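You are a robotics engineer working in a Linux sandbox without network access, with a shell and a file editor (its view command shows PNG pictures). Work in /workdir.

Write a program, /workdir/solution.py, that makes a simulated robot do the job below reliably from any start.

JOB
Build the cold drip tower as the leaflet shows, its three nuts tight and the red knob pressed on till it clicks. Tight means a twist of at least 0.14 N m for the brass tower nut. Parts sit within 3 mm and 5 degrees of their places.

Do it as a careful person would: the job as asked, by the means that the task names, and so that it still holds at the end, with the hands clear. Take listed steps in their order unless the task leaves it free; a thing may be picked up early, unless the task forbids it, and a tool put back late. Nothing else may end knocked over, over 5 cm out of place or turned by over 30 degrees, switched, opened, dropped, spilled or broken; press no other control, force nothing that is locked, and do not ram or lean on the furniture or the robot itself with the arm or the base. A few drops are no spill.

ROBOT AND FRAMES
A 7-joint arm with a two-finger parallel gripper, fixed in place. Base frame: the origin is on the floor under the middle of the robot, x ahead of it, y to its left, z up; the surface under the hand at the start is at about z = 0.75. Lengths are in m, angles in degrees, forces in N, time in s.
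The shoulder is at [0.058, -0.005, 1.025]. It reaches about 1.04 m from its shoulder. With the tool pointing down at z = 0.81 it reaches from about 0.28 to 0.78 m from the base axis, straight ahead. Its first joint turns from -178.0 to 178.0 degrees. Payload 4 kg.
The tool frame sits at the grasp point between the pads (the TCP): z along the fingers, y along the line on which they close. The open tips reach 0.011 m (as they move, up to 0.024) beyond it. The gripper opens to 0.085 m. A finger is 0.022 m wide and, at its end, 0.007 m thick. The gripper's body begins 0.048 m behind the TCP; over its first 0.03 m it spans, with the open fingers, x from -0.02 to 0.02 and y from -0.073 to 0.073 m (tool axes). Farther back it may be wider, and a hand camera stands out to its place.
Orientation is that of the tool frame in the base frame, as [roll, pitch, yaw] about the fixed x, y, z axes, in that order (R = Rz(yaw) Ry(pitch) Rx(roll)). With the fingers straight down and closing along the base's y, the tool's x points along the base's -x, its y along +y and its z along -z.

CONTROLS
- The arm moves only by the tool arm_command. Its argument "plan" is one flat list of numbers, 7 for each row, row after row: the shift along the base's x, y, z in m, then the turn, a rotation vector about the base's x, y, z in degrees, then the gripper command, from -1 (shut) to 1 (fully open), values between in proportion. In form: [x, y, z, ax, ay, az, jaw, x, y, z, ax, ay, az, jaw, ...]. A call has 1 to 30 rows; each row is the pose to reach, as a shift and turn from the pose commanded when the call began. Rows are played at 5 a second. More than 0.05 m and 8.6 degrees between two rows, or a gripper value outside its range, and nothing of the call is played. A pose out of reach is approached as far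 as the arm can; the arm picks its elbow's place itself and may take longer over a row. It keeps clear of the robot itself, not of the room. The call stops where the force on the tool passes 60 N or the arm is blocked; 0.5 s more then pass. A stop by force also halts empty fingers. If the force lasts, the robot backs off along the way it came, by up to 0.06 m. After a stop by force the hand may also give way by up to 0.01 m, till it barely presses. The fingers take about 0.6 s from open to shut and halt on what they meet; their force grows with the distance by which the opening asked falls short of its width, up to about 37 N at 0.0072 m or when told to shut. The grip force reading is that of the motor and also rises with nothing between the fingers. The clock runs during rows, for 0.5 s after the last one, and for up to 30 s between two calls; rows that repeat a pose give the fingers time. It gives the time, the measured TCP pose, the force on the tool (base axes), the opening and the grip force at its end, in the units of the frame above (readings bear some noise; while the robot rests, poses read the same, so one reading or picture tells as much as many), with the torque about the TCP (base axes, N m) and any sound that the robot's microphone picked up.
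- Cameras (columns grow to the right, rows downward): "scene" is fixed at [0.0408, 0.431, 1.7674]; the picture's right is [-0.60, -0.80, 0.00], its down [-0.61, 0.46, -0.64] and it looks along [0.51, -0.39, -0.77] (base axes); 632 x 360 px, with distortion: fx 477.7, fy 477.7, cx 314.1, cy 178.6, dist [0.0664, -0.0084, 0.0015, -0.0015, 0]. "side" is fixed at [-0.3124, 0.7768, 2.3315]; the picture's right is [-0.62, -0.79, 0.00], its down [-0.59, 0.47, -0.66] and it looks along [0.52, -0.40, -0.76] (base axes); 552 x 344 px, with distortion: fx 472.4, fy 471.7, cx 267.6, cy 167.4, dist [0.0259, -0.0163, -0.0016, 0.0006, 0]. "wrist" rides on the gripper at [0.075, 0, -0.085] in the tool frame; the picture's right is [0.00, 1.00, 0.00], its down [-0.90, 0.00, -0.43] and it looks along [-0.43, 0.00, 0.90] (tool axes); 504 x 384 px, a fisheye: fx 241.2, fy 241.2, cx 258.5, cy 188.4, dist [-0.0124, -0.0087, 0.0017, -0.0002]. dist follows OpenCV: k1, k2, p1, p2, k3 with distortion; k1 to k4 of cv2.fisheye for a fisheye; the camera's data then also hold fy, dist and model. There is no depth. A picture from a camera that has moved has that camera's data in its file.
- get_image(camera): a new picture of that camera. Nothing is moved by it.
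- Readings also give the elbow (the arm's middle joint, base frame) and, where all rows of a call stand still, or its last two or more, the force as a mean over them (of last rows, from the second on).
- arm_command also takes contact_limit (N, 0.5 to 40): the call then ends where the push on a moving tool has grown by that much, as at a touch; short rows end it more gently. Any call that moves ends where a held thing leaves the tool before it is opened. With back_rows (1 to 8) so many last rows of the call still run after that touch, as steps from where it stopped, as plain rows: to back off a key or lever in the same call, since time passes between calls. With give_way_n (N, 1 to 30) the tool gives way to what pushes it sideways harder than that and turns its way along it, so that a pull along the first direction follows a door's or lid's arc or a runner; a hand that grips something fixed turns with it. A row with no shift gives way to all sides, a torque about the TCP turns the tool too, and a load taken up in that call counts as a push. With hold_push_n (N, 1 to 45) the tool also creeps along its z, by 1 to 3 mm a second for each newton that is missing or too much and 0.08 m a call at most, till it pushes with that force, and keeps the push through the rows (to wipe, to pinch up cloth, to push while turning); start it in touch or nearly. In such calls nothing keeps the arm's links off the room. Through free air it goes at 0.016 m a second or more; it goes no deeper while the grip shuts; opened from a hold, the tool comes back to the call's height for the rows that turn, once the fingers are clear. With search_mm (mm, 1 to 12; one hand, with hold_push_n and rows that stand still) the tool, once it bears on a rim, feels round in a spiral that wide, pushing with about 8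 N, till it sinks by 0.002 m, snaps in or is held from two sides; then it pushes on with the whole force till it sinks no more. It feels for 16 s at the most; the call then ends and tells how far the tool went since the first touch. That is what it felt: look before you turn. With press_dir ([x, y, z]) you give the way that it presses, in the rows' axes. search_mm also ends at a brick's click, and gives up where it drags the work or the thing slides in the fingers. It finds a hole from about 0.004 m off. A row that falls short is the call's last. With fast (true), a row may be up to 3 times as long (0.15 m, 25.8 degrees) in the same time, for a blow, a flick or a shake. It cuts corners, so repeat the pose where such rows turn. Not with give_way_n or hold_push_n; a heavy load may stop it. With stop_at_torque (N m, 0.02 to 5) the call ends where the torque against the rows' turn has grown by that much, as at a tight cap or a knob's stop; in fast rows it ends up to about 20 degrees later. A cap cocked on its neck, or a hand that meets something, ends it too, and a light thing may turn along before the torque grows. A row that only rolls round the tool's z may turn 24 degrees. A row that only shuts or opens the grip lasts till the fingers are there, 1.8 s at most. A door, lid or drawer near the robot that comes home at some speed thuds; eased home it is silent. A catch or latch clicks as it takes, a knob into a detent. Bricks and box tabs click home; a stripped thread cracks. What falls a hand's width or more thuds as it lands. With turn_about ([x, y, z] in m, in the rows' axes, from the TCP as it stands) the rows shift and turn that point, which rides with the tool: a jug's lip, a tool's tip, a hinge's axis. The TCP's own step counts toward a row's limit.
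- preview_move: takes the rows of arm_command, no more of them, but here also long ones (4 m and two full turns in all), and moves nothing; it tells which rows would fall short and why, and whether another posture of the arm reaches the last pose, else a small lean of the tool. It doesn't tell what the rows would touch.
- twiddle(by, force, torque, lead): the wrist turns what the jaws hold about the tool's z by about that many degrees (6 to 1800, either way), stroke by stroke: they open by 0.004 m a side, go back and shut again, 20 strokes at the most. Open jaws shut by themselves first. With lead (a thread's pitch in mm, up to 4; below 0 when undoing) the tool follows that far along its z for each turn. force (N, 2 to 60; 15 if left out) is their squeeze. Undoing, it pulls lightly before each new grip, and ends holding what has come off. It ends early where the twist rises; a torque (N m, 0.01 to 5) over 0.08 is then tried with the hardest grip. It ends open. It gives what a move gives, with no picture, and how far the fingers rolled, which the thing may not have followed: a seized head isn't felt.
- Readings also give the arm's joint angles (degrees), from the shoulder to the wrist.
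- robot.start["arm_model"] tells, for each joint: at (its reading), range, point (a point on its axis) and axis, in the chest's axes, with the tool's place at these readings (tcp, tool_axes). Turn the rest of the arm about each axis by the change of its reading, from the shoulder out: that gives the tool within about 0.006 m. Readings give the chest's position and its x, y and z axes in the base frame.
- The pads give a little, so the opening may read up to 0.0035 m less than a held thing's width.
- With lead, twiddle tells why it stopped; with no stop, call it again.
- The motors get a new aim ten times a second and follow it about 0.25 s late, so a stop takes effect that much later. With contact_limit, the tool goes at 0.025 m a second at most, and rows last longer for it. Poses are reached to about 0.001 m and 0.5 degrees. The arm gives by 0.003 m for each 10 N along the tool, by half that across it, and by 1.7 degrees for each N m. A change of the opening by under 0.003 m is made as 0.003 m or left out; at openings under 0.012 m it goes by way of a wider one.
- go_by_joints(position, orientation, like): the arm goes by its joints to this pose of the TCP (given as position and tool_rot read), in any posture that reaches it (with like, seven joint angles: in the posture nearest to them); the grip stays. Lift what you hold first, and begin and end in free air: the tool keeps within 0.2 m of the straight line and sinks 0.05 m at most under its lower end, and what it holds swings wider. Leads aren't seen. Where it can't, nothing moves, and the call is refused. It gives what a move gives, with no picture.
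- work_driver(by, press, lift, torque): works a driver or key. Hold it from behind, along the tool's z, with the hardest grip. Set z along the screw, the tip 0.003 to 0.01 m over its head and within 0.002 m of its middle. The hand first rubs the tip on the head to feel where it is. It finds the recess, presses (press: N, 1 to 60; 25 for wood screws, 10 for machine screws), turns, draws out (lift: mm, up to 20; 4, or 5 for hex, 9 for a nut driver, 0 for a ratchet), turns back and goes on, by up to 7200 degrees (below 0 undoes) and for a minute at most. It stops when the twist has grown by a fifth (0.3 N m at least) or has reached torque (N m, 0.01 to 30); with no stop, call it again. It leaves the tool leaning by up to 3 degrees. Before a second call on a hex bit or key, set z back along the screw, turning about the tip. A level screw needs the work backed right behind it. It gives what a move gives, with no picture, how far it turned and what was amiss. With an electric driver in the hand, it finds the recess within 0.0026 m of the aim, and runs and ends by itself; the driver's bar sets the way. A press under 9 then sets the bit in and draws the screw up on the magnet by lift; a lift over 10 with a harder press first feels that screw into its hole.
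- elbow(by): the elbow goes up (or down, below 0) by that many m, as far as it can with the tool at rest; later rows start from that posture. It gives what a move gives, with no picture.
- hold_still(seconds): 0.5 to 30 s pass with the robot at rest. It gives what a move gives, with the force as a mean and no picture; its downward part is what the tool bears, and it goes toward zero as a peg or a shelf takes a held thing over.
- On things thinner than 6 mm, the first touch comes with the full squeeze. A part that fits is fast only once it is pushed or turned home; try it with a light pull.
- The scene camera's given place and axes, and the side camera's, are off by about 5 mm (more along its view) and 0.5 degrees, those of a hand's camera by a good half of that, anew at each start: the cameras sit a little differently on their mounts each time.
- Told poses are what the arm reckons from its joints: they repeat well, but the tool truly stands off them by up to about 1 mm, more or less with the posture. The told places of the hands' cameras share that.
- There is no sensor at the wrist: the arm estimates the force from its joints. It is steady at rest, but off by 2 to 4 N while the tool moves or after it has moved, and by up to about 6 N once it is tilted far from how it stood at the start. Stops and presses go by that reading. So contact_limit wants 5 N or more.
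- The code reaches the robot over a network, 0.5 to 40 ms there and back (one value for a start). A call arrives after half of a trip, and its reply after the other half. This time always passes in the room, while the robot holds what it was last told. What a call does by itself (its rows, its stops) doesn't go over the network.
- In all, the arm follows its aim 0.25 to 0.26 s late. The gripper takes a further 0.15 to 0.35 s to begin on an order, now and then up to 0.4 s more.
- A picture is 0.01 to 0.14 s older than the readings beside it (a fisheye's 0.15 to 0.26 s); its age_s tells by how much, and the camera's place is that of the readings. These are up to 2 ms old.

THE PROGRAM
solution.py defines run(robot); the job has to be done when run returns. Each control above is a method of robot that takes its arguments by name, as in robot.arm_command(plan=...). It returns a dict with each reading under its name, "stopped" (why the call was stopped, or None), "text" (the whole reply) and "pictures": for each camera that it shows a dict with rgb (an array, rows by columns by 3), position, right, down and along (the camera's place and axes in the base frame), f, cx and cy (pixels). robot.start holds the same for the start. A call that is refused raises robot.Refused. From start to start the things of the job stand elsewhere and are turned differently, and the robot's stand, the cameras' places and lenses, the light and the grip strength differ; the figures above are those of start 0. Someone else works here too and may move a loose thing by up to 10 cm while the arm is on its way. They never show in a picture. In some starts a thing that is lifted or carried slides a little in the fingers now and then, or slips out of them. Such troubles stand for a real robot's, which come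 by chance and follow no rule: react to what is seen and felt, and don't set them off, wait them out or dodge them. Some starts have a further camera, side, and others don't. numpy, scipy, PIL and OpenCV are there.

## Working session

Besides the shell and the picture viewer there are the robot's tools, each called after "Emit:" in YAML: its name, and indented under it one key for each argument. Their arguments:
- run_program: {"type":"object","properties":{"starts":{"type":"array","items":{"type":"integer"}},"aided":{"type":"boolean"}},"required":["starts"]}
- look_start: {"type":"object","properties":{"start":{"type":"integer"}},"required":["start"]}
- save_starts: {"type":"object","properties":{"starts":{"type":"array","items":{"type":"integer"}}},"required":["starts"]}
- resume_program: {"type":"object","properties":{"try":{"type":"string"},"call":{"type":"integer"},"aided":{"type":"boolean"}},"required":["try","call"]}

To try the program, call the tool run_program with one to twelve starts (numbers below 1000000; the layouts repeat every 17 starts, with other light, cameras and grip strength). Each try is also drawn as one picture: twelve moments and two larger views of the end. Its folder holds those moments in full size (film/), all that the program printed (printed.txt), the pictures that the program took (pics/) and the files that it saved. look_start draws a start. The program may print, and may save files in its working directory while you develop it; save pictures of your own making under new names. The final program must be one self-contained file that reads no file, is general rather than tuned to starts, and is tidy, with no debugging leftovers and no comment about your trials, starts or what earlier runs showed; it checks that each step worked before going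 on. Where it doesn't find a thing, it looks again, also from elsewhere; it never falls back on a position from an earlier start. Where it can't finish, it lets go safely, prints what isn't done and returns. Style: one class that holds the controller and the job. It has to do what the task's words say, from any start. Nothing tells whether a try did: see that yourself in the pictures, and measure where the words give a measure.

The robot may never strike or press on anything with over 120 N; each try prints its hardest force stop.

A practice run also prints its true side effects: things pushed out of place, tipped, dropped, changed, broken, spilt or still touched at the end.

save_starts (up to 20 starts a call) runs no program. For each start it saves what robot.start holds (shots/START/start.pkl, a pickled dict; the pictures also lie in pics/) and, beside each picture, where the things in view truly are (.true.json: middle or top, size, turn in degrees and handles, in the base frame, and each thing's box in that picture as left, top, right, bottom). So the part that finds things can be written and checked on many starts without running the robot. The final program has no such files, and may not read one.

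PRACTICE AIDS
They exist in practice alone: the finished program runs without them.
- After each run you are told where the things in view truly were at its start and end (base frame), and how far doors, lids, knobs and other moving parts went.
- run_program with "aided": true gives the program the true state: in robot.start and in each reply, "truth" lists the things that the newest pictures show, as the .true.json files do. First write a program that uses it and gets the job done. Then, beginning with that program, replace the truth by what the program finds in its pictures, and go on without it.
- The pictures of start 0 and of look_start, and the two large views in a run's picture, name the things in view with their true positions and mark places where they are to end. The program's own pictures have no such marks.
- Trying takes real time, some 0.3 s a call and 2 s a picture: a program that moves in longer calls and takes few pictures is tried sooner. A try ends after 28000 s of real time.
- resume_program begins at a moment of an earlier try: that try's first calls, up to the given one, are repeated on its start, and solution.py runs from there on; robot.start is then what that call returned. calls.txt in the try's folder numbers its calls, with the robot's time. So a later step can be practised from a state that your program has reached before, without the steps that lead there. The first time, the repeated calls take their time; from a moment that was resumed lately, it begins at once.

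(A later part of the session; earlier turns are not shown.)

View /workdir/tmp/all0.png

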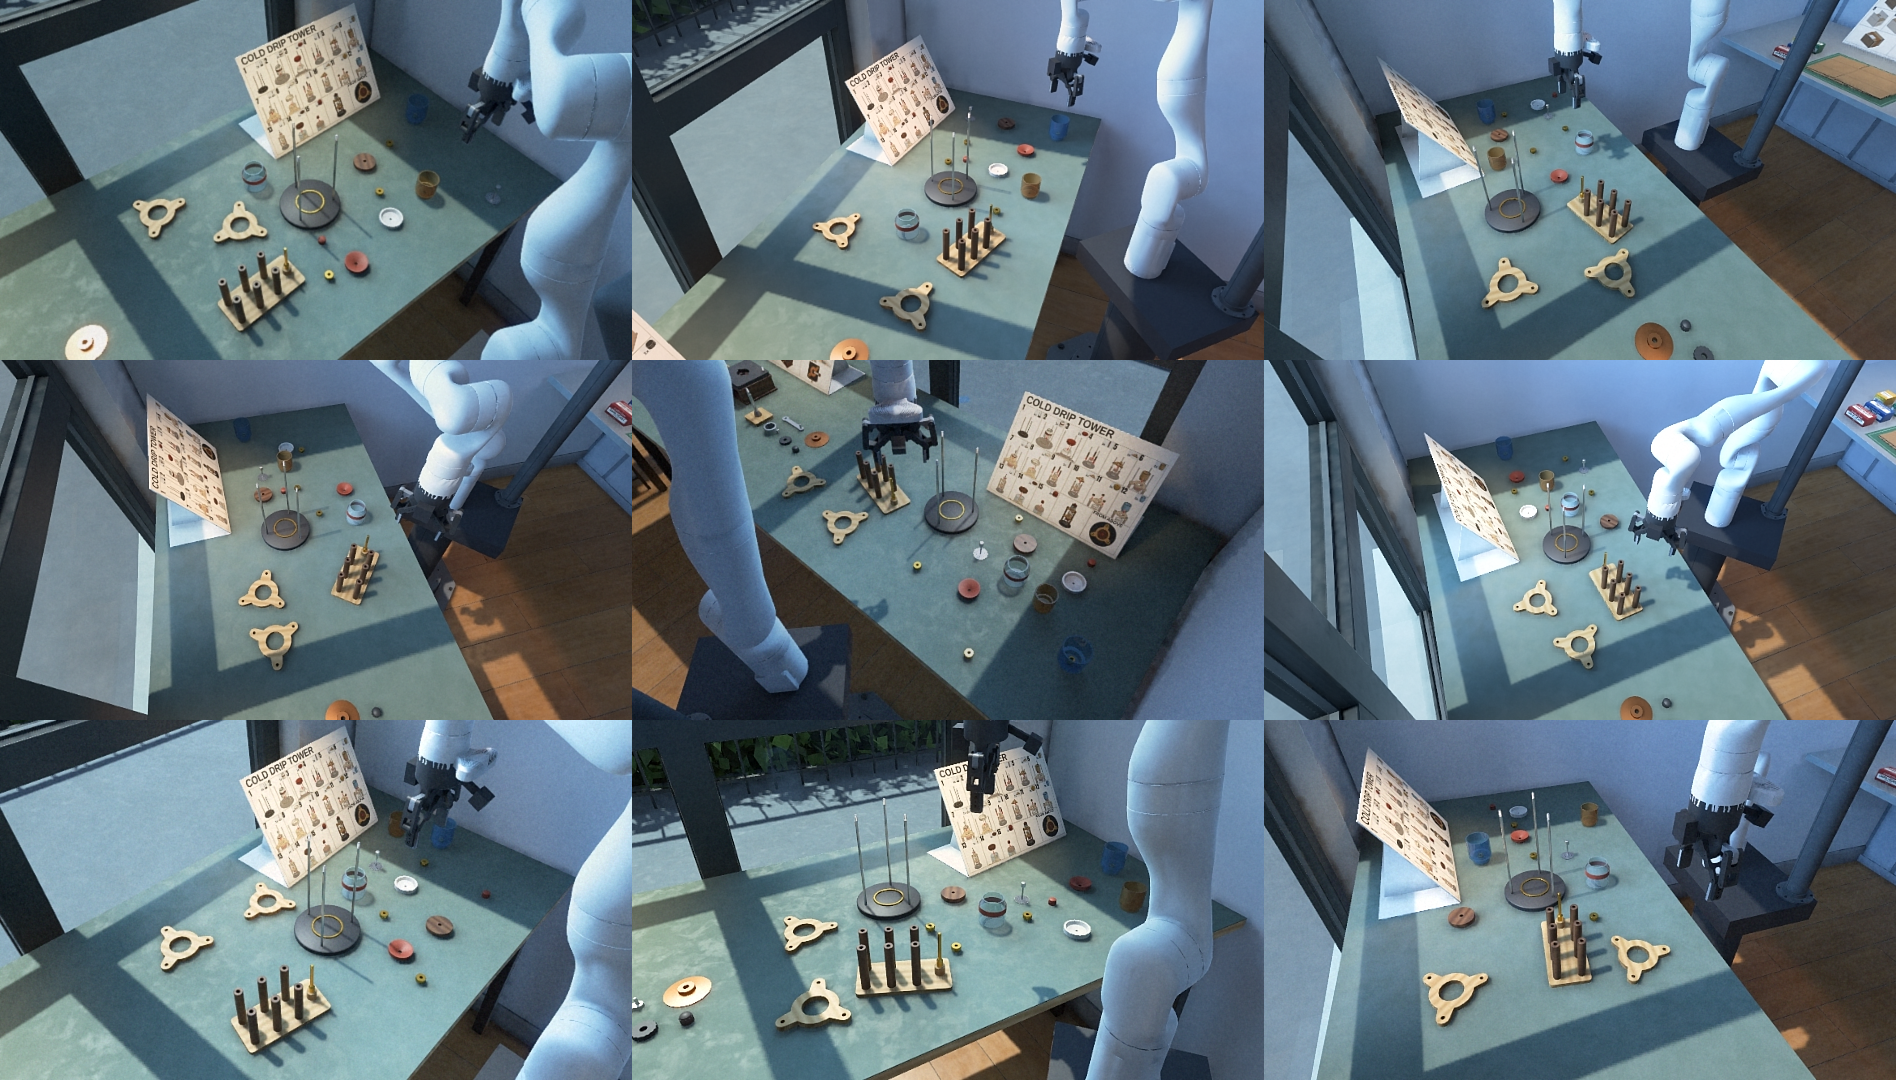

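View /workdir/tmp/all1.png

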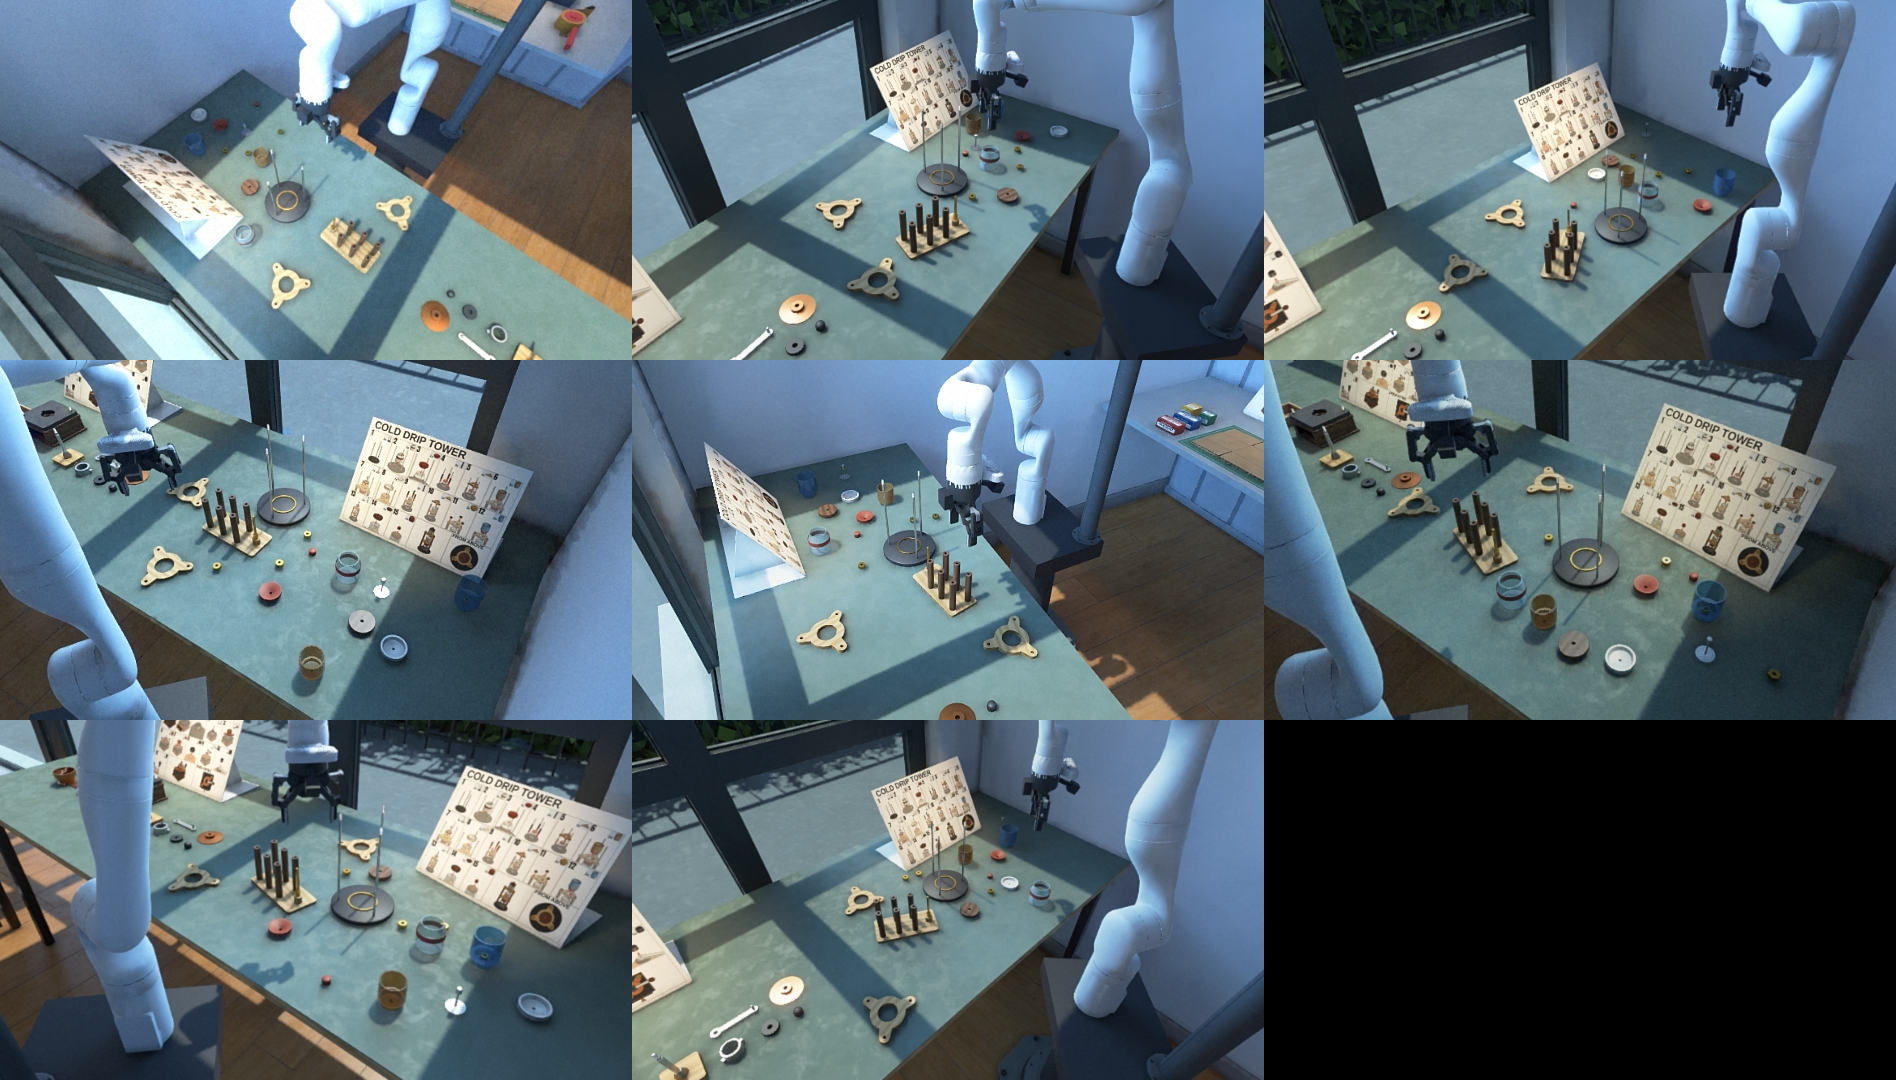

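```bash
cd /workdir; mkdir -p dev; cat > dev/cam.py <<'EOF'
import numpy as np, cv2, json, pickle
class Cam:
    def __init__(s,p):
        s.pos=np.array(p['position'],float); R=np.array([p['right'],p['down'],p['along']],float)
        u,_,vt=np.linalg.svd(R); s.R=u@vt
        s.K=np.array([[p['f'],0,p['cx']],[0,p.get('fy',p['f']),p['cy']],[0,0,1.]]); s.d=np.array(p.get('dist',[0]*5),float); s.fish=p.get('model')=='fisheye'
        s.rgb=p.get('rgb')
    def proj(s,P):
        P=np.asarray(P,float); sh=P.shape[:-1]; Q=(P.reshape(-1,3)-s.pos)@s.R.T
        if s.fish:
            r=np.hypot(Q[:,0],Q[:,1])+1e-12; th=np.arctan2(r,Q[:,2]); t2=th*th; k=s.d
            td=th*(1+t2*(k[0]+t2*(k[1]+t2*(k[2]+t2*k[3])))); x=Q[:,0]/r*td; y=Q[:,1]/r*td
        else:
            x=Q[:,0]/Q[:,2]; y=Q[:,1]/Q[:,2]; r2=x*x+y*y; k=s.d; f=1+k[0]*r2+k[1]*r2*r2+k[4]*r2**3
            x,y=x*f+2*k[2]*x*y+k[3]*(r2+2*x*x), y*f+k[2]*(r2+2*y*y)+2*k[3]*x*y
        return np.stack([x*s.K[0,0]+s.K[0,2],y*s.K[1,1]+s.K[1,2]],-1).reshape(sh+(2,))
    def ray(s,uv):
        uv=np.asarray(uv,float); sh=uv.shape[:-1]; uv=uv.reshape(-1,2)
        if s.fish:
            x=(uv[:,0]-s.K[0,2])/s.K[0,0]; y=(uv[:,1]-s.K[1,2])/s.K[1,1]; td=np.hypot(x,y)+1e-12; th=td.copy(); k=s.d
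            for _ in range(8):
                t2=th*th; th=td/(1+t2*(k[0]+t2*(k[1]+t2*(k[2]+t2*k[3]))))
            q=np.stack([x/td*np.sin(th),y/td*np.sin(th),np.cos(th)],-1)
        else:
            n=cv2.undistortPoints(uv.reshape(-1,1,2),s.K,s.d).reshape(-1,2); q=np.c_[n,np.ones(len(n))]; q/=np.linalg.norm(q,axis=1)[:,None]
        return (q@s.R).reshape(sh+(3,))
    def hit(s,uv,z):
        r=s.ray(uv); t=(z-s.pos[2])/r[...,2]; return s.pos+r*t[...,None]
def load(path):
    p=json.load(open(path+'.json')); p['rgb']=cv2.imread(path+'.png')[:,:,::-1].copy(); return Cam(p)
def tri(cams,uvs):
    A=np.zeros((3,3)); b=np.zeros(3)
    for c,uv in zip(cams,uvs):
        r=c.ray(uv); M=np.eye(3)-np.outer(r,r); A+=M; b+=M@c.pos
    return np.linalg.solve(A,b)
EOF
cd dev; python3 -c "
from cam import *
c=load('../shots/0/pics/000_scene')
print(c.hit(np.array([[828,477],[1140,293],[716,374]])/3,0.75))
for z in [0.95,0.98,1.0,1.02,1.05]: print(z,c.hit(np.array([[706,175],[1062,12]])/3,z))
print('table',c.hit(np.array([[1680,548],[1020,1078],[1118,148],[260,540],[0,660]])/3,0.75))
"

```

```text
[[ 0.8482168  -0.04171385  0.75      ]
 [ 0.86767072 -0.4614354   0.75      ]
 [ 1.03501677 -0.03065111  0.75      ]]
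0.95 [[ 1.07589185 -0.07350042  0.95      ]
 [ 1.09337709 -0.52460576  0.95      ]]
0.98 [[ 1.03790218 -0.05498438  0.98      ]
 [ 1.05474568 -0.48953337  0.98      ]]
1.0 [[ 1.01257574 -0.04264035  1.        ]
 [ 1.02899141 -0.46615177  1.        ]]
1.02 [[ 0.98724929 -0.03029633  1.02      ]
 [ 1.00323714 -0.44277018  1.02      ]]
1.05 [[ 0.94925962 -0.01178028  1.05      ]
 [ 0.96460573 -0.40769779  1.05      ]]
table [[ 0.30816559 -0.61098722  0.75      ]
 [ 0.29595704  0.16988128  0.75      ]
 [ 1.07935301 -0.61712863  0.75      ]
 [ 1.09433246  0.41362011  0.75      ]
 [ 1.09326413  0.62999811  0.75      ]]
```

```bash
cd /workdir; cat > dev/lib.py <<'EOF'
import numpy as np, math
from scipy.spatial.transform import Rotation as Rot
def rot(rpy): return Rot.from_euler('xyz',rpy,degrees=True).as_matrix()
def down(yaw=0., lean=0.):
    """tool down; yaw=0: tool x along base -x. lean>0: tip points forward (along heading)"""
    return Rot.from_euler('z',yaw,degrees=True).as_matrix()@Rot.from_euler('y',-lean,degrees=True).as_matrix()@np.diag([-1.,1,-1])
class Arm:
    def __init__(s,robot):
        s.r=robot; s.last=robot.start; s.p=np.array(s.last['position'],float); s.R=rot(s.last['tool_rot']); s.jaw=1.0
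    def go(s,p=None,R=None,jaw=None,step=0.045,astep=8.0,hold=0,**kw):
        p=s.p if p is None else np.array(p,float); R=s.R if R is None else R
        if jaw is not None: s.jaw=jaw
        while True:
            d=p-s.p; rv=Rot.from_matrix(R@s.R.T).as_rotvec(degrees=True)
            n=max(1,math.ceil(np.linalg.norm(d)/step),math.ceil(np.linalg.norm(rv)/astep))
            m=min(n,30-hold); rows=[]
            for i in range(1,m+1): rows+=list(d*i/n)+list(rv*i/n)+[s.jaw]
            rows+=rows[-7:]*hold
            s.last=s.r.arm_command(plan=[float(v) for v in rows],**kw)
            if s.last['stopped']:
                print('STOP',s.last['text'])
                s.p=np.array(s.last['position'],float); s.R=rot(s.last['tool_rot']); return s.last
            s.p=s.p+d*m/n; s.R=Rot.from_rotvec(rv*m/n,degrees=True).as_matrix()@s.R
            if m==n: return s.last
    def pic(s,cam='wrist'):
        return s.r.get_image(camera=cam)
EOF
cat > solution.py <<'EOF'
import sys, os
sys.path.insert(0,'/workdir/dev')
from lib import *
def run(robot):
    print(os.getcwd())
    a=Arm(robot)
    a.go([0.55,-0.28,1.2])
    print(a.last['text']); print(list(a.last.keys()))
    R=down(0,15)
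    n=np.array([-0.84,0,0.545])
    cam_off=R@np.array([0.075,0,-0.085])
    for v,ys in ((0.24,(-0.40,-0.30,-0.20,-0.10)),(0.16,(-0.10,-0.20,-0.30,-0.40)),(0.08,(-0.40,-0.30,-0.20,-0.13))):
        for y in ys:
            c=np.array([0.858-(y+0.25)*0.047,y,0.75])+v*np.array([0.545,0,0.84])
            view=np.array([-0.74,0,0.67])
            cam=c+view*0.165
            a.go(cam-cam_off,R,hold=2)
            r=a.pic()
            print(a.p, r['text'] if y==-0.4 else '')
    a.go(a.p+[0,0,0.25])
EOF
```

```text
(no output)
```

Emit:
run_program:
  starts: [0]
  aided: true

```text
start 0: the program ran to its end; ended at 23 s after 26 calls; force stops 0; side effects: none; picture: runs/002_start0/film.png
truly, at the start (base frame, m): tower base middle [0.655, -0.029, 0.877], turned -90.0 degrees; wooden pillar middle [0.491, 0.282, 0.81], turned -86.0 degrees; wooden pillar middle [0.543, 0.285, 0.81], turned -86.0 degrees; wooden pillar middle [0.494, 0.232, 0.81], turned -86.0 degrees; ring shelf middle [0.709, 0.169, 0.756], turned 1.0 degrees; wooden pillar middle [0.546, 0.235, 0.81], turned -86.0 degrees; wooden pillar middle [0.498, 0.182, 0.81], turned -86.0 degrees; wooden pillar middle [0.55, 0.185, 0.81], turned -86.0 degrees; ring shelf middle [0.883, 0.308, 0.756], turned -63.0 degrees; banded carafe middle [0.804, 0.046, 0.785], turned 158.0 degrees; carafe funnel middle [0.446, -0.01, 0.758], turned 152.0 degrees; amber grounds glass middle [0.502, -0.301, 0.781], turned -12.0 degrees; steel filter middle [0.379, -0.431, 0.777], turned -137.0 degrees; spreader dish middle [0.492, -0.166, 0.757], turned -172.0 degrees; blue water glass middle [0.723, -0.485, 0.789], turned 110.0 degrees; valve needle middle [0.527, 0.136, 0.812], turned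 -86.0 degrees
truly, at the end (base frame, m): tower base middle [0.655, -0.029, 0.877], turned -90.0 degrees; wooden pillar middle [0.491, 0.282, 0.81], turned -86.0 degrees; wooden pillar middle [0.543, 0.285, 0.81], turned -86.0 degrees; wooden pillar middle [0.494, 0.232, 0.81], turned -86.0 degrees; ring shelf middle [0.709, 0.169, 0.756], turned 1.0 degrees; wooden pillar middle [0.546, 0.235, 0.81], turned -86.0 degrees; wooden pillar middle [0.498, 0.182, 0.81], turned -86.0 degrees; wooden pillar middle [0.55, 0.185, 0.81], turned -86.0 degrees; ring shelf middle [0.883, 0.308, 0.756], turned -63.0 degrees; banded carafe middle [0.804, 0.046, 0.785], turned 158.0 degrees; carafe funnel middle [0.446, -0.01, 0.758], turned 152.0 degrees; amber grounds glass middle [0.502, -0.301, 0.781], turned -12.0 degrees; steel filter middle [0.379, -0.431, 0.777], turned -137.0 degrees; spreader dish middle [0.492, -0.166, 0.757], turned -172.0 degrees; blue water glass middle [0.723, -0.485, 0.789], turned 110.0 degrees; valve needle middle [0.527, 0.136, 0.812], turned -86.0 degrees
/workdir/runs/002_start0
clock: 2.9
position: [0.5334, -0.2792, 1.1863]
tool_rot: [-179.6, 0.3, 180.0]
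ft_force: [-1.5, -0.9, -2.5]
moment: [0.17, -0.23, 0.1]
opening: 0.0851
grasp_force: 0.0
joint angles: [-31.0, 39.9, -2.1, 22.1, 1.8, 117.5, -149.8]
elbow: [0.2881, -0.1429, 1.3479]
out of reach, approached as far as the arm can: row 5 (row 5: joint 6 at its end (1 is at the shoulder); short by 0.021 m and 0.0 degrees)
joints allow a turn about the tool's z of: [30.0, -330.0]
chest position: [0.0, 0.0001, 1.0248]
chest axes: [[1.0, 0.0, 0.0], [0.0, 1.0, 0.0], [0.0, 0.0, 1.0]]
['stopped', 'text', 'clock', 'position', 'tool_rot', 'ft_force', 'moment', 'opening', 'grasp_force', 'joint angles', 'elbow', 'out of reach, approached as far as the arm can', "joints allow a turn about the tool's z of", 'chest position', 'chest axes', 'truth', 'pictures']
[ 0.96819406 -0.4         0.99945773] taken
[ 0.96349406 -0.3         0.99945773] 
[ 0.95879406 -0.2         0.99945773] 
[ 0.95409406 -0.1         0.99945773] 
[ 0.91049406 -0.1         0.93225773] 
[ 0.91519406 -0.2         0.93225773] 
[ 0.91989406 -0.3         0.93225773] 
[ 0.92459406 -0.4         0.93225773] taken
[ 0.88099406 -0.4         0.86505773] taken
[ 0.87629406 -0.3         0.86505773] 
[ 0.87159406 -0.2         0.86505773] 
[ 0.86830406 -0.13        0.86505773]
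```

```bash
cd /workdir; ls runs/002_start0 runs/002_start0/pics; cat runs/002_start0/calls.txt | cut -c1-200 | head -30; cat runs/002_start0/pics/*003*.json | head -50
```

```text
runs/002_start0:
calls.txt
film
film.png
pics
printed.txt
solution.py

runs/002_start0/pics:
000_scene.json
000_scene.png
000_side.json
000_side.png
000_wrist.json
000_wrist.png
003_wrist.json
003_wrist.png
006_wrist.json
006_wrist.png
008_wrist.json
008_wrist.png
010_wrist.json
010_wrist.png
012_wrist.json
012_wrist.png
015_wrist.json
015_wrist.png
017_wrist.json
017_wrist.png
019_wrist.json
019_wrist.png
021_wrist.json
021_wrist.png
024_wrist.json
024_wrist.png
026_wrist.json
026_wrist.png
028_wrist.json
028_wrist.png
1 2.9 s arm_command
2 3.8 s arm_command
3 3.8 s get_image
4 5.3 s arm_command
5 5.4 s get_image
6 6.9 s arm_command
7 6.9 s get_image
8 8.5 s arm_command
9 8.5 s get_image
10 9.8 s arm_command
11 9.8 s get_image
12 11.4 s arm_command
13 11.4 s get_image
14 12.9 s arm_command
15 12.9 s get_image
16 14.5 s arm_command
17 14.5 s get_image
18 15.8 s arm_command
19 15.8 s get_image
20 17.4 s arm_command
21 17.4 s get_image
22 18.9 s arm_command
23 18.9 s get_image
24 20.3 s arm_command
25 20.3 s get_image
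26 22.9 s arm_command
{"position": [0.4832, -0.2857, 1.2535], "right": [0.0003, 1.0, -0.0079], "down": [0.8897, 0.0034, 0.4566], "along": [0.4566, -0.0071, -0.8897], "f": 241.2, "cx": 258.5, "cy": 188.4, "fy": 241.2, "dist": [-0.0124, -0.0087, 0.0017, -0.0002], "model": "fisheye", "age_s": 0.207}
```

View /workdir/runs/002_start0/film.png

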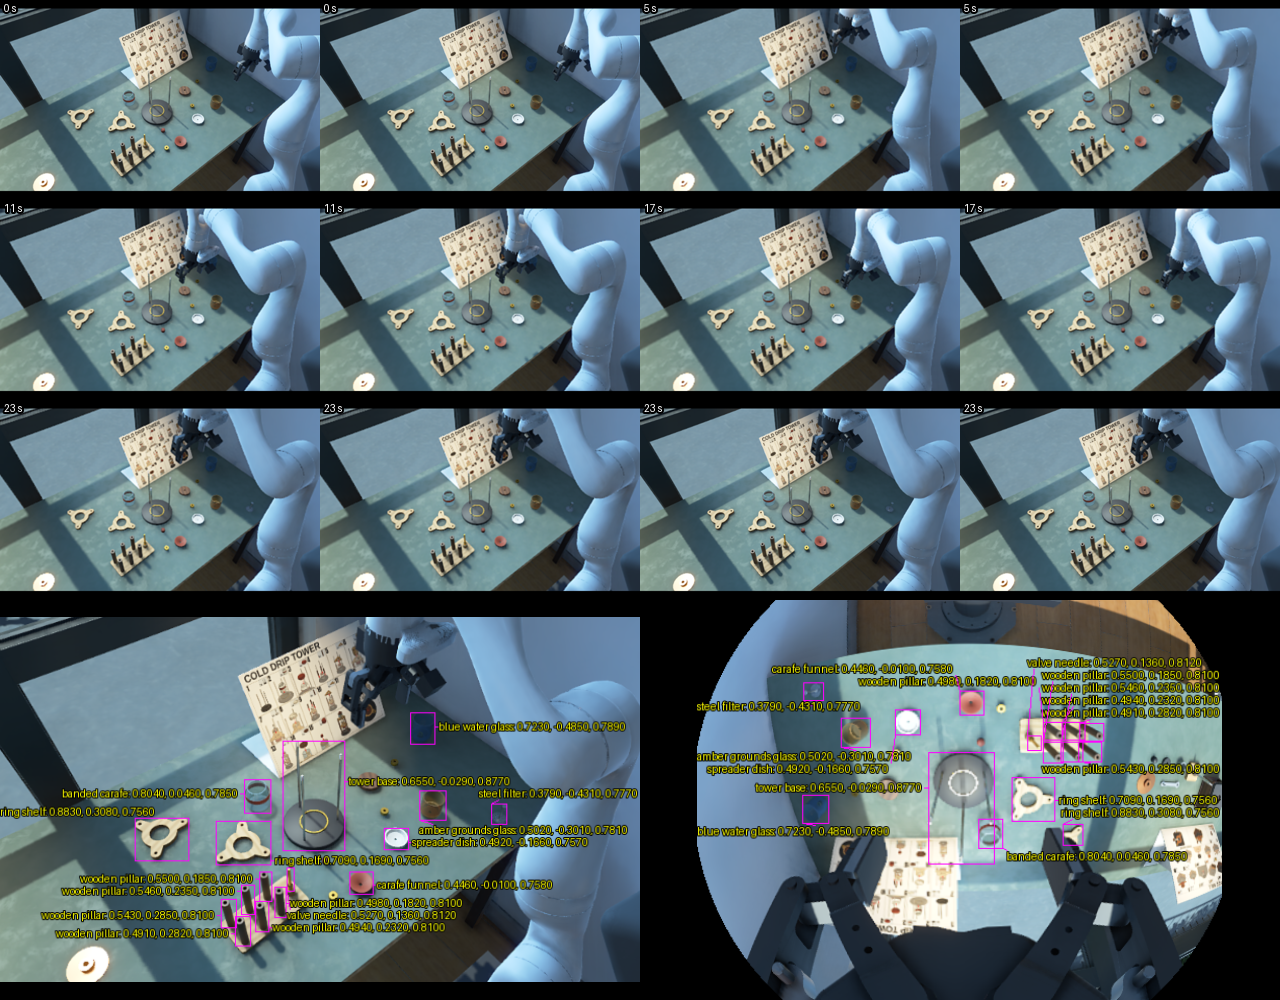

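```bash
cd /workdir; cat runs/002_start0/printed.txt | head -5; cat > dev/kin.py <<'EOF'
import numpy as np, pickle
from scipy.spatial.transform import Rotation as Rot
def rodr(a,t):
    K=np.array([[0,-a[2],a[1]],[a[2],0,-a[0]],[-a[1],a[0],0]]); return np.eye(3)+np.sin(t)*K+(1-np.cos(t))*K@K
class Kin:
    def __init__(s,start):
        m=start['arm_model']; s.q0=np.radians(m['at']); s.lim=np.radians(m['range']); C=np.array(start['chest axes']).T; c=np.array(start['chest position'])
        s.pt=np.array(m['point'])@C.T+c; s.ax=np.array(m['axis'])@C.T; s.ax/=np.linalg.norm(s.ax,axis=1)[:,None]
        s.tcp=C@np.array(m['tcp'])+c; s.Rt=C@np.array(m['tool_axes']).T
    def fk(s,q):
        R=np.eye(3); t=np.zeros(3); P=[];A=[]
        for i in range(7):
            P.append(R@s.pt[i]+t); A.append(R@s.ax[i])
            Ri=rodr(s.ax[i],q[i]-s.q0[i]); t=t+R@(s.pt[i]-Ri@s.pt[i]); R=R@Ri
        return R@s.tcp+t,R@s.Rt,np.array(P),np.array(A)
    def ik(s,p,R,q,it=60):
        q=q.copy()
        for _ in range(it):
            pp,RR,P,A=s.fk(q); e=np.r_[p-pp,0.3*Rot.from_matrix(R@RR.T).as_rotvec()]
            if np.linalg.norm(e)<1e-4: break
            J=np.vstack([np.cross(A,pp-P).T,0.3*A.T])
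            for k in range(3):
                dq=J.T@np.linalg.solve(J@J.T+1e-4*np.eye(6),e)
                bad=((q>=s.lim[:,1]-1e-6)&(dq>0))|((q<=s.lim[:,0]+1e-6)&(dq<0))
                if not bad.any(): break
                J[:,bad]=0
            dq*=min(1,0.3/(np.abs(dq).max()+1e-9)); q=np.clip(q+dq,s.lim[:,0],s.lim[:,1])
        return q,np.linalg.norm(e)
EOF
cd dev; python3 -c "
from kin import *
from lib import down
st=pickle.load(open('../shots/0/start.pkl','rb')); k=Kin(st)
print(k.fk(np.zeros(7))[0],k.fk(np.zeros(7))[1].round(2)); print(k.fk(np.zeros(7))[2].round(4), k.fk(np.zeros(7))[3].round(2))
print(k.fk(np.radians([-31.0, 39.9, -2.1, 22.1, 1.8, 117.5, -149.8]))[0])
for lean in [0,10,20,30,45,60,75,90]:
    out=[]
    for z in [0.76,0.85,0.95,1.0,1.05,1.1,1.15,1.2,1.25]:
        ok=[]
        for r in np.arange(0.2,1.15,0.01):
            q,e=k.ik(np.array([r,0,z]),down(0,lean),np.radians([0,30,0,80,0,60,-179+10]))
            if e>1e-3: 
                q,e=k.ik(np.array([r,0,z]),down(30,0)@down(0,0).T@down(0,lean) if 0 else down(0,lean)@rodr(np.array([0,0,1.]),1.5),np.radians([0,30,0,80,0,60,-90]))
            if e<1e-3: ok.append(r)
        out.append('%.2f:%.2f-%.2f'%(z,min(ok),max(ok)) if ok else '%.2f: none'%z)
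    print(lean,' '.join(out))
"

```

```text
/workdir/runs/002_start0
clock: 2.9
position: [0.5334, -0.2792, 1.1863]
tool_rot: [-179.6, 0.3, 180.0]
ft_force: [-1.5, -0.9, -2.5]
[6.01565023e-02 1.44784063e-03 2.06941599e+00] [[-1.  0.  0.]
 [-0. -1.  0.]
 [ 0.  0.  1.]]
[[ 6.0000e-02  1.0000e-04  8.9640e-01]
 [ 6.0000e-02 -5.2000e-03  1.0248e+00]
 [ 6.0000e-02 -1.1700e-02  1.2351e+00]
 [ 6.0000e-02 -5.3000e-03  1.4456e+00]
 [ 6.0100e-02  1.0000e-03  1.6540e+00]
 [ 6.0000e-02  1.2000e-03  1.7599e+00]
 [ 6.0100e-02  1.4000e-03  1.9274e+00]] [[ 0.  0.  1.]
 [-0.  1.  0.]
 [-0. -0. -1.]
 [ 0.  1.  0.]
 [ 0. -0. -1.]
 [-0.  1. -0.]
 [-0. -0. -1.]]
[ 0.53354911 -0.27930437  1.18602312]
0 0.76:0.30-0.79 0.85:0.27-0.78 0.95:0.20-0.75 1.00:0.20-0.73 1.05:0.20-0.71 1.10:0.20-0.68 1.15:0.20-0.64 1.20:0.20-0.58 1.25:0.20-0.49
10 0.76:0.36-0.84 0.85:0.32-0.83 0.95:0.20-0.81 1.00:0.20-0.79 1.05:0.20-0.77 1.10:0.20-0.74 1.15:0.20-0.70 1.20:0.20-0.66 1.25:0.20-0.61
20 0.76:0.41-0.90 0.85:0.38-0.89 0.95:0.27-0.86 1.00:0.20-0.85 1.05:0.20-0.82 1.10:0.20-0.80 1.15:0.20-0.77 1.20:0.20-0.73 1.25:0.20-0.68
30 0.76:0.45-0.95 0.85:0.44-0.94 0.95:0.36-0.92 1.00:0.20-0.90 1.05:0.20-0.88 1.10:0.20-0.86 1.15:0.20-0.83 1.20:0.20-0.80 1.25:0.20-0.75
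45 0.76:0.51-1.01 0.85:0.51-1.01 0.95:0.47-1.00 1.00:0.42-0.98 1.05:0.20-0.97 1.10:0.20-0.95 1.15:0.20-0.92 1.20:0.20-0.89 1.25:0.20-0.86
60 0.76:0.54-1.05 0.85:0.57-1.06 0.95:0.55-1.05 1.00:0.53-1.05 1.05:0.48-1.04 1.10:0.20-1.02 1.15:0.20-1.00 1.20:0.20-0.98 1.25:0.20-0.95
75 0.76:0.20-1.07 0.85:0.58-1.08 0.95:0.60-1.09 1.00:0.59-1.09 1.05:0.57-1.08 1.10:0.54-1.07 1.15:0.20-1.06 1.20:0.20-1.04 1.25:0.20-1.02
90 0.76:0.20-1.05 0.85:0.20-1.08 0.95:0.60-1.10 1.00:0.61-1.10 1.05:0.61-1.10 1.10:0.60-1.10 1.15:0.57-1.09 1.20:0.20-1.08 1.25:0.20-1.07
```

```bash
cd /workdir; cat > solution.py <<'EOF'
import sys, os
sys.path.insert(0,'/workdir/dev')
from lib import *
FL=np.diag([-1.,-1,1])
def run(robot):
    a=Arm(robot)
    a.go([0.5,-0.28,1.1],down(-90,0))
    print(a.last['text'])
    a.go([0.55,-0.28,1.1],down(-170,0))
    print(a.last['text'])
    a.go([0.7,-0.28,1.1],down(0,60)@FL)
    print(a.last['text'])
    for v,lean,ys in ((0.235,80,(-0.40,-0.30,-0.20,-0.10)),(0.155,75,(-0.10,-0.20,-0.30,-0.40)),(0.08,65,(-0.39,-0.30,-0.20,-0.13))):
        for y in ys:
            yaw=0 if y<-0.25 else (10 if y<-0.15 else 25)
            R=down(yaw,lean)@FL
            c=np.array([0.858-(y+0.25)*0.047,y,0.75])+v*np.array([0.545,0,0.84])
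            view=R@np.array([-0.33,0,0.94])
            cam=c-view*0.165
            a.go(cam-R@np.array([0.075,0,-0.085]),R,hold=2)
            print(a.p.round(3), a.last['position'],a.last['joint angles'])
            r=a.pic()
    a.go(a.p+[-0.05,0,0.2])
EOF
```

```text
(no output)
```

Emit:
run_program:
  starts: [0]
  aided: true

```text
start 0: the program ran to its end; ended at 25 s after 28 calls; force stops 0; side effects: none; picture: runs/003_start0/film.png
truly, at the start (base frame, m): tower base middle [0.655, -0.029, 0.877], turned -90.0 degrees; wooden pillar middle [0.491, 0.282, 0.81], turned -86.0 degrees; wooden pillar middle [0.543, 0.285, 0.81], turned -86.0 degrees; wooden pillar middle [0.494, 0.232, 0.81], turned -86.0 degrees; ring shelf middle [0.709, 0.169, 0.756], turned 1.0 degrees; wooden pillar middle [0.546, 0.235, 0.81], turned -86.0 degrees; wooden pillar middle [0.498, 0.182, 0.81], turned -86.0 degrees; wooden pillar middle [0.55, 0.185, 0.81], turned -86.0 degrees; ring shelf middle [0.883, 0.308, 0.756], turned -63.0 degrees; banded carafe middle [0.804, 0.046, 0.785], turned 158.0 degrees; carafe funnel middle [0.446, -0.01, 0.758], turned 152.0 degrees; amber grounds glass middle [0.502, -0.301, 0.781], turned -12.0 degrees; steel filter middle [0.379, -0.431, 0.777], turned -137.0 degrees; spreader dish middle [0.492, -0.166, 0.757], turned -172.0 degrees; blue water glass middle [0.723, -0.485, 0.789], turned 110.0 degrees; valve needle middle [0.527, 0.136, 0.812], turned -86.0 degrees
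truly, at the end (base frame, m): tower base middle [0.655, -0.029, 0.877], turned -90.0 degrees; wooden pillar middle [0.491, 0.282, 0.81], turned -86.0 degrees; wooden pillar middle [0.543, 0.285, 0.81], turned -86.0 degrees; wooden pillar middle [0.494, 0.232, 0.81], turned -86.0 degrees; ring shelf middle [0.709, 0.169, 0.756], turned 1.0 degrees; wooden pillar middle [0.546, 0.235, 0.81], turned -86.0 degrees; wooden pillar middle [0.498, 0.182, 0.81], turned -86.0 degrees; wooden pillar middle [0.55, 0.185, 0.81], turned -86.0 degrees; ring shelf middle [0.883, 0.308, 0.756], turned -63.0 degrees; banded carafe middle [0.804, 0.046, 0.785], turned 158.0 degrees; carafe funnel middle [0.446, -0.01, 0.758], turned 152.0 degrees; amber grounds glass middle [0.502, -0.301, 0.781], turned -12.0 degrees; steel filter middle [0.379, -0.431, 0.777], turned -137.0 degrees; spreader dish middle [0.492, -0.166, 0.757], turned -172.0 degrees; blue water glass middle [0.723, -0.485, 0.789], turned 110.0 degrees; valve needle middle [0.527, 0.136, 0.812], turned -86.0 degrees
64.4, -61.7, 117.4, -175.5]
elbow: [0.4061, -0.0069, 1.2639]
out of reach, approached as far as the arm can: row 10 (row 10: joint 6, 7 at its end (1 is at the shoulder); short by 0.005 m and 4.0 degrees)
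joints allow a turn about the tool's z of: [0.0, -360.0]
chest position: [0.0, 0.0001, 1.0248]
chest axes: [[1.0, 0.0001, 0.0], [-0.0001, 1.0, 0.0], [0.0, 0.0, 1.0]]
clock: 3.8
position: [0.4787, -0.2802, 1.0952]
tool_rot: [179.8, 0.0, 108.7]
ft_force: [0.1, -2.1, -3.0]
moment: [0.23, 0.13, 0.15]
opening: 0.0851
grasp_force: 0.0
joint angles: [0.9, 54.4, 106.5, 64.4, -61.6, 117.4, -175.5]
elbow: [0.406, -0.0079, 1.2651]
out of reach, approached as far as the arm can: row 1 (row 1: joint 6, 7 at its end (1 is at the shoulder); short by 0.005 m and 7.0 degrees)
joints allow a turn about the tool's z of: [0.0, -360.0]
chest position: [0.0, 0.0001, 1.0248]
chest axes: [[1.0, 0.0, 0.0], [0.0, 1.0, 0.0], [0.0, 0.0, 1.0]]
clock: 5.9
position: [0.6281, -0.2803, 1.0949]
tool_rot: [119.9, 7.4, 94.1]
ft_force: [-2.0, 1.6, 0.4]
moment: [-0.09, -0.04, -0.01]
opening: 0.0851
grasp_force: 0.0
joint angles: [7.6, 48.4, 91.3, 104.5, -109.2, 89.3, -162.0]
elbow: [0.378, 0.0301, 1.3001]
joints allow a turn about the tool's z of: [10.0, -350.0]
chest position: [0.0, 0.0001, 1.0248]
chest axes: [[1.0, 0.0, 0.0], [0.0, 1.0, 0.0], [0.0, 0.0, 1.0]]
[ 0.921 -0.4    0.939] [0.8482, -0.3999, 0.9335] [-18.0, 75.5, 52.7, 64.7, -147.0, 68.1, -148.6]
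[ 0.916 -0.3    0.939] [0.8437, -0.3001, 0.9341] [-6.0, 70.9, 51.6, 81.7, -152.2, 69.8, -140.5]
[ 0.912 -0.213  0.939] [0.8403, -0.2127, 0.9335] [-2.0, 69.6, 51.1, 85.8, -148.4, 77.4, -138.3]
[ 0.913 -0.131  0.939] [0.8411, -0.1309, 0.9343] [-1.6, 70.4, 50.5, 81.3, -141.0, 85.9, -138.8]
[ 0.869 -0.131  0.878] [0.7972, -0.1309, 0.8732] [-1.0, 73.1, 51.2, 88.6, -139.3, 90.1, -133.8]
[ 0.868 -0.213  0.878] [0.7956, -0.2127, 0.873] [-2.0, 72.3, 51.2, 92.6, -146.9, 82.1, -134.7]
[ 0.872 -0.3    0.878] [0.8002, -0.3006, 0.8731] [-6.3, 73.4, 51.6, 88.3, -150.7, 74.7, -137.8]
[ 0.876 -0.4    0.878] [0.804, -0.3999, 0.8731] [-18.0, 77.4, 52.9, 72.1, -145.8, 73.2, -144.7]
[ 0.836 -0.39   0.828] [0.7638, -0.3903, 0.8228] [-15.9, 77.2, 55.7, 78.3, -138.2, 73.3, -146.2]
[ 0.832 -0.3    0.828] [0.7598, -0.3003, 0.823] [-5.3, 73.8, 54.4, 92.5, -142.7, 73.6, -140.3]
[ 0.828 -0.213  0.828] [0.7561, -0.2128, 0.8232] [-0.6, 72.7, 54.0, 97.1, -139.8, 80.5, -135.6]
[ 0.831 -0.161  0.828] [0.7583, -0.1609, 0.8223] [-2.3, 74.2, 54.4, 90.7, -131.6, 88.8, -133.6]
```

```bash
cd /workdir; sed -i 's/down(-90,0)/down(90,0)/; s/down(-170,0)/down(170,0)/' solution.py
python3 - <<'EOF'
s=open('/workdir/dev/lib.py').read()
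s=s.replace("if s.last['stopped']:","if s.last['stopped'] or 'out of reach' in s.last['text']:")
open('/workdir/dev/lib.py','w').write(s)
EOF
```

```text
(no output)
```

Emit:
run_program:
  starts: [0]
  aided: true

```text
start 0: the program ran to its end; ended at 27 s after 28 calls; force stops 0; side effects: none; picture: runs/004_start0/film.png
truly, at the start (base frame, m): tower base middle [0.655, -0.029, 0.877], turned -90.0 degrees; wooden pillar middle [0.491, 0.282, 0.81], turned -86.0 degrees; wooden pillar middle [0.543, 0.285, 0.81], turned -86.0 degrees; wooden pillar middle [0.494, 0.232, 0.81], turned -86.0 degrees; ring shelf middle [0.709, 0.169, 0.756], turned 1.0 degrees; wooden pillar middle [0.546, 0.235, 0.81], turned -86.0 degrees; wooden pillar middle [0.498, 0.182, 0.81], turned -86.0 degrees; wooden pillar middle [0.55, 0.185, 0.81], turned -86.0 degrees; ring shelf middle [0.883, 0.308, 0.756], turned -63.0 degrees; banded carafe middle [0.804, 0.046, 0.785], turned 158.0 degrees; carafe funnel middle [0.446, -0.01, 0.758], turned 152.0 degrees; amber grounds glass middle [0.502, -0.301, 0.781], turned -12.0 degrees; steel filter middle [0.379, -0.431, 0.777], turned -137.0 degrees; spreader dish middle [0.492, -0.166, 0.757], turned -172.0 degrees; blue water glass middle [0.723, -0.485, 0.789], turned 110.0 degrees; valve needle middle [0.527, 0.136, 0.812], turned -86.0 degrees
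truly, at the end (base frame, m): tower base middle [0.655, -0.029, 0.877], turned -90.0 degrees; wooden pillar middle [0.491, 0.282, 0.81], turned -86.0 degrees; wooden pillar middle [0.543, 0.285, 0.81], turned -86.0 degrees; wooden pillar middle [0.494, 0.232, 0.81], turned -86.0 degrees; ring shelf middle [0.709, 0.169, 0.756], turned 1.0 degrees; wooden pillar middle [0.546, 0.235, 0.81], turned -86.0 degrees; wooden pillar middle [0.498, 0.182, 0.81], turned -86.0 degrees; wooden pillar middle [0.55, 0.185, 0.81], turned -86.0 degrees; ring shelf middle [0.883, 0.308, 0.756], turned -63.0 degrees; banded carafe middle [0.804, 0.046, 0.785], turned 158.0 degrees; carafe funnel middle [0.446, -0.01, 0.758], turned 152.0 degrees; amber grounds glass middle [0.502, -0.301, 0.781], turned -12.0 degrees; steel filter middle [0.379, -0.431, 0.777], turned -137.0 degrees; spreader dish middle [0.492, -0.166, 0.757], turned -172.0 degrees; blue water glass middle [0.723, -0.485, 0.789], turned 110.0 degrees; valve needle middle [0.527, 0.136, 0.812], turned -86.0 degrees
clock: 2.9
position: [0.5001, -0.2805, 1.0996]
tool_rot: [179.9, -0.3, -90.0]
ft_force: [-1.1, -2.4, -3.8]
moment: [0.18, -0.12, 0.0]
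opening: 0.0851
grasp_force: 0.0
joint angles: [-29.4, 29.5, 6.0, 57.3, -2.7, 93.3, -55.5]
elbow: [0.2381, -0.1069, 1.3909]
joints allow a turn about the tool's z of: [130.0, -250.0]
chest position: [0.0, 0.0001, 1.0248]
chest axes: [[1.0, 0.0, 0.0], [0.0, 1.0, 0.0], [0.0, 0.0, 1.0]]
clock: 5.7
position: [0.5502, -0.2798, 1.1]
tool_rot: [-179.9, 0.0, -9.9]
ft_force: [-2.5, -1.2, -3.0]
moment: [0.21, -0.38, 0.08]
opening: 0.0851
grasp_force: 0.1
joint angles: [-33.4, 37.6, -9.2, 43.5, 5.6, 99.3, 17.1]
elbow: [0.2709, -0.146, 1.359]
joints allow a turn about the tool's z of: [210.0, -170.0]
chest position: [0.0, 0.0001, 1.0248]
chest axes: [[1.0, 0.0, 0.0], [0.0, 1.0, 0.0], [0.0, 0.0, 1.0]]
clock: 7.9
position: [0.6998, -0.28, 1.1002]
tool_rot: [-179.5, -59.9, -0.5]
ft_force: [-2.2, -0.1, -1.4]
moment: [-0.04, -0.36, 0.36]
opening: 0.0851
grasp_force: 0.0
joint angles: [-66.6, 34.8, -47.9, 90.0, -27.1, 14.0, 60.0]
elbow: [0.147, -0.2201, 1.3729]
joints allow a turn about the tool's z of: [270.0, -200.0]
chest position: [0.0, 0.0001, 1.0248]
chest axes: [[1.0, 0.0, 0.0], [0.0, 1.0, 0.0], [0.0, 0.0, 1.0]]
[ 0.921 -0.4    0.939] [0.9202, -0.4001, 0.9391] [-52.1, 89.0, -74.8, 41.4, -6.3, 11.8, 86.2]
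[ 0.916 -0.3    0.939] [0.9157, -0.3, 0.9394] [-53.1, 87.9, -76.6, 61.8, -5.1, -7.5, 85.5]
[ 0.912 -0.213  0.939] [0.9126, -0.2121, 0.939] [-52.0, 88.4, -78.0, 66.2, -2.1, -3.5, 84.9]
[ 0.913 -0.131  0.939] [0.9132, -0.1307, 0.9396] [-48.2, 88.8, -78.2, 60.0, -3.8, 14.0, 89.0]
[ 0.869 -0.131  0.878] [0.8691, -0.1311, 0.8785] [-53.1, 89.9, -74.3, 69.8, -2.3, 8.9, 88.9]
[ 0.868 -0.213  0.878] [0.8683, -0.2126, 0.8784] [-56.6, 89.4, -73.9, 74.7, -3.0, -6.8, 86.1]
[ 0.872 -0.3    0.878] [0.8717, -0.3001, 0.878] [-58.1, 89.8, -74.1, 70.6, -7.1, -11.4, 88.4]
[ 0.876 -0.4    0.878] [0.8764, -0.4003, 0.8783] [-58.2, 90.1, -71.8, 52.4, -6.1, 7.0, 86.6]
[ 0.836 -0.39   0.828] [0.8364, -0.3897, 0.8277] [-59.1, 83.2, -57.6, 60.2, -9.6, 5.5, 78.3]
[ 0.832 -0.3    0.828] [0.8318, -0.2998, 0.8287] [-57.8, 81.0, -59.0, 75.6, -9.3, -10.1, 76.2]
[ 0.828 -0.213  0.828] [0.8279, -0.2125, 0.8281] [-56.5, 81.4, -61.1, 80.2, -4.9, -7.3, 76.7]
[ 0.831 -0.161  0.828] [0.8308, -0.1607, 0.8284] [-54.8, 83.5, -63.0, 72.6, -3.5, 10.9, 83.1]
```

```bash
cd /workdir; python3 -c "
import cv2, numpy as np, glob
fs=sorted(glob.glob('runs/004_start0/pics/0*_wrist.png'))[1:]
print(fs)
ims=[cv2.imread(f)[::-1,::-1] for f in fs]
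ims=[cv2.imread(f) for f in fs]
cv2.imwrite('tmp/m.png',np.vstack([np.hstack(ims[r*4:r*4+4]) for r in range(3)]))
"
```

```text
['runs/004_start0/pics/006_wrist.png', 'runs/004_start0/pics/009_wrist.png', 'runs/004_start0/pics/011_wrist.png', 'runs/004_start0/pics/013_wrist.png', 'runs/004_start0/pics/015_wrist.png', 'runs/004_start0/pics/018_wrist.png', 'runs/004_start0/pics/020_wrist.png', 'runs/004_start0/pics/022_wrist.png', 'runs/004_start0/pics/024_wrist.png', 'runs/004_start0/pics/027_wrist.png', 'runs/004_start0/pics/029_wrist.png', 'runs/004_start0/pics/031_wrist.png']
```

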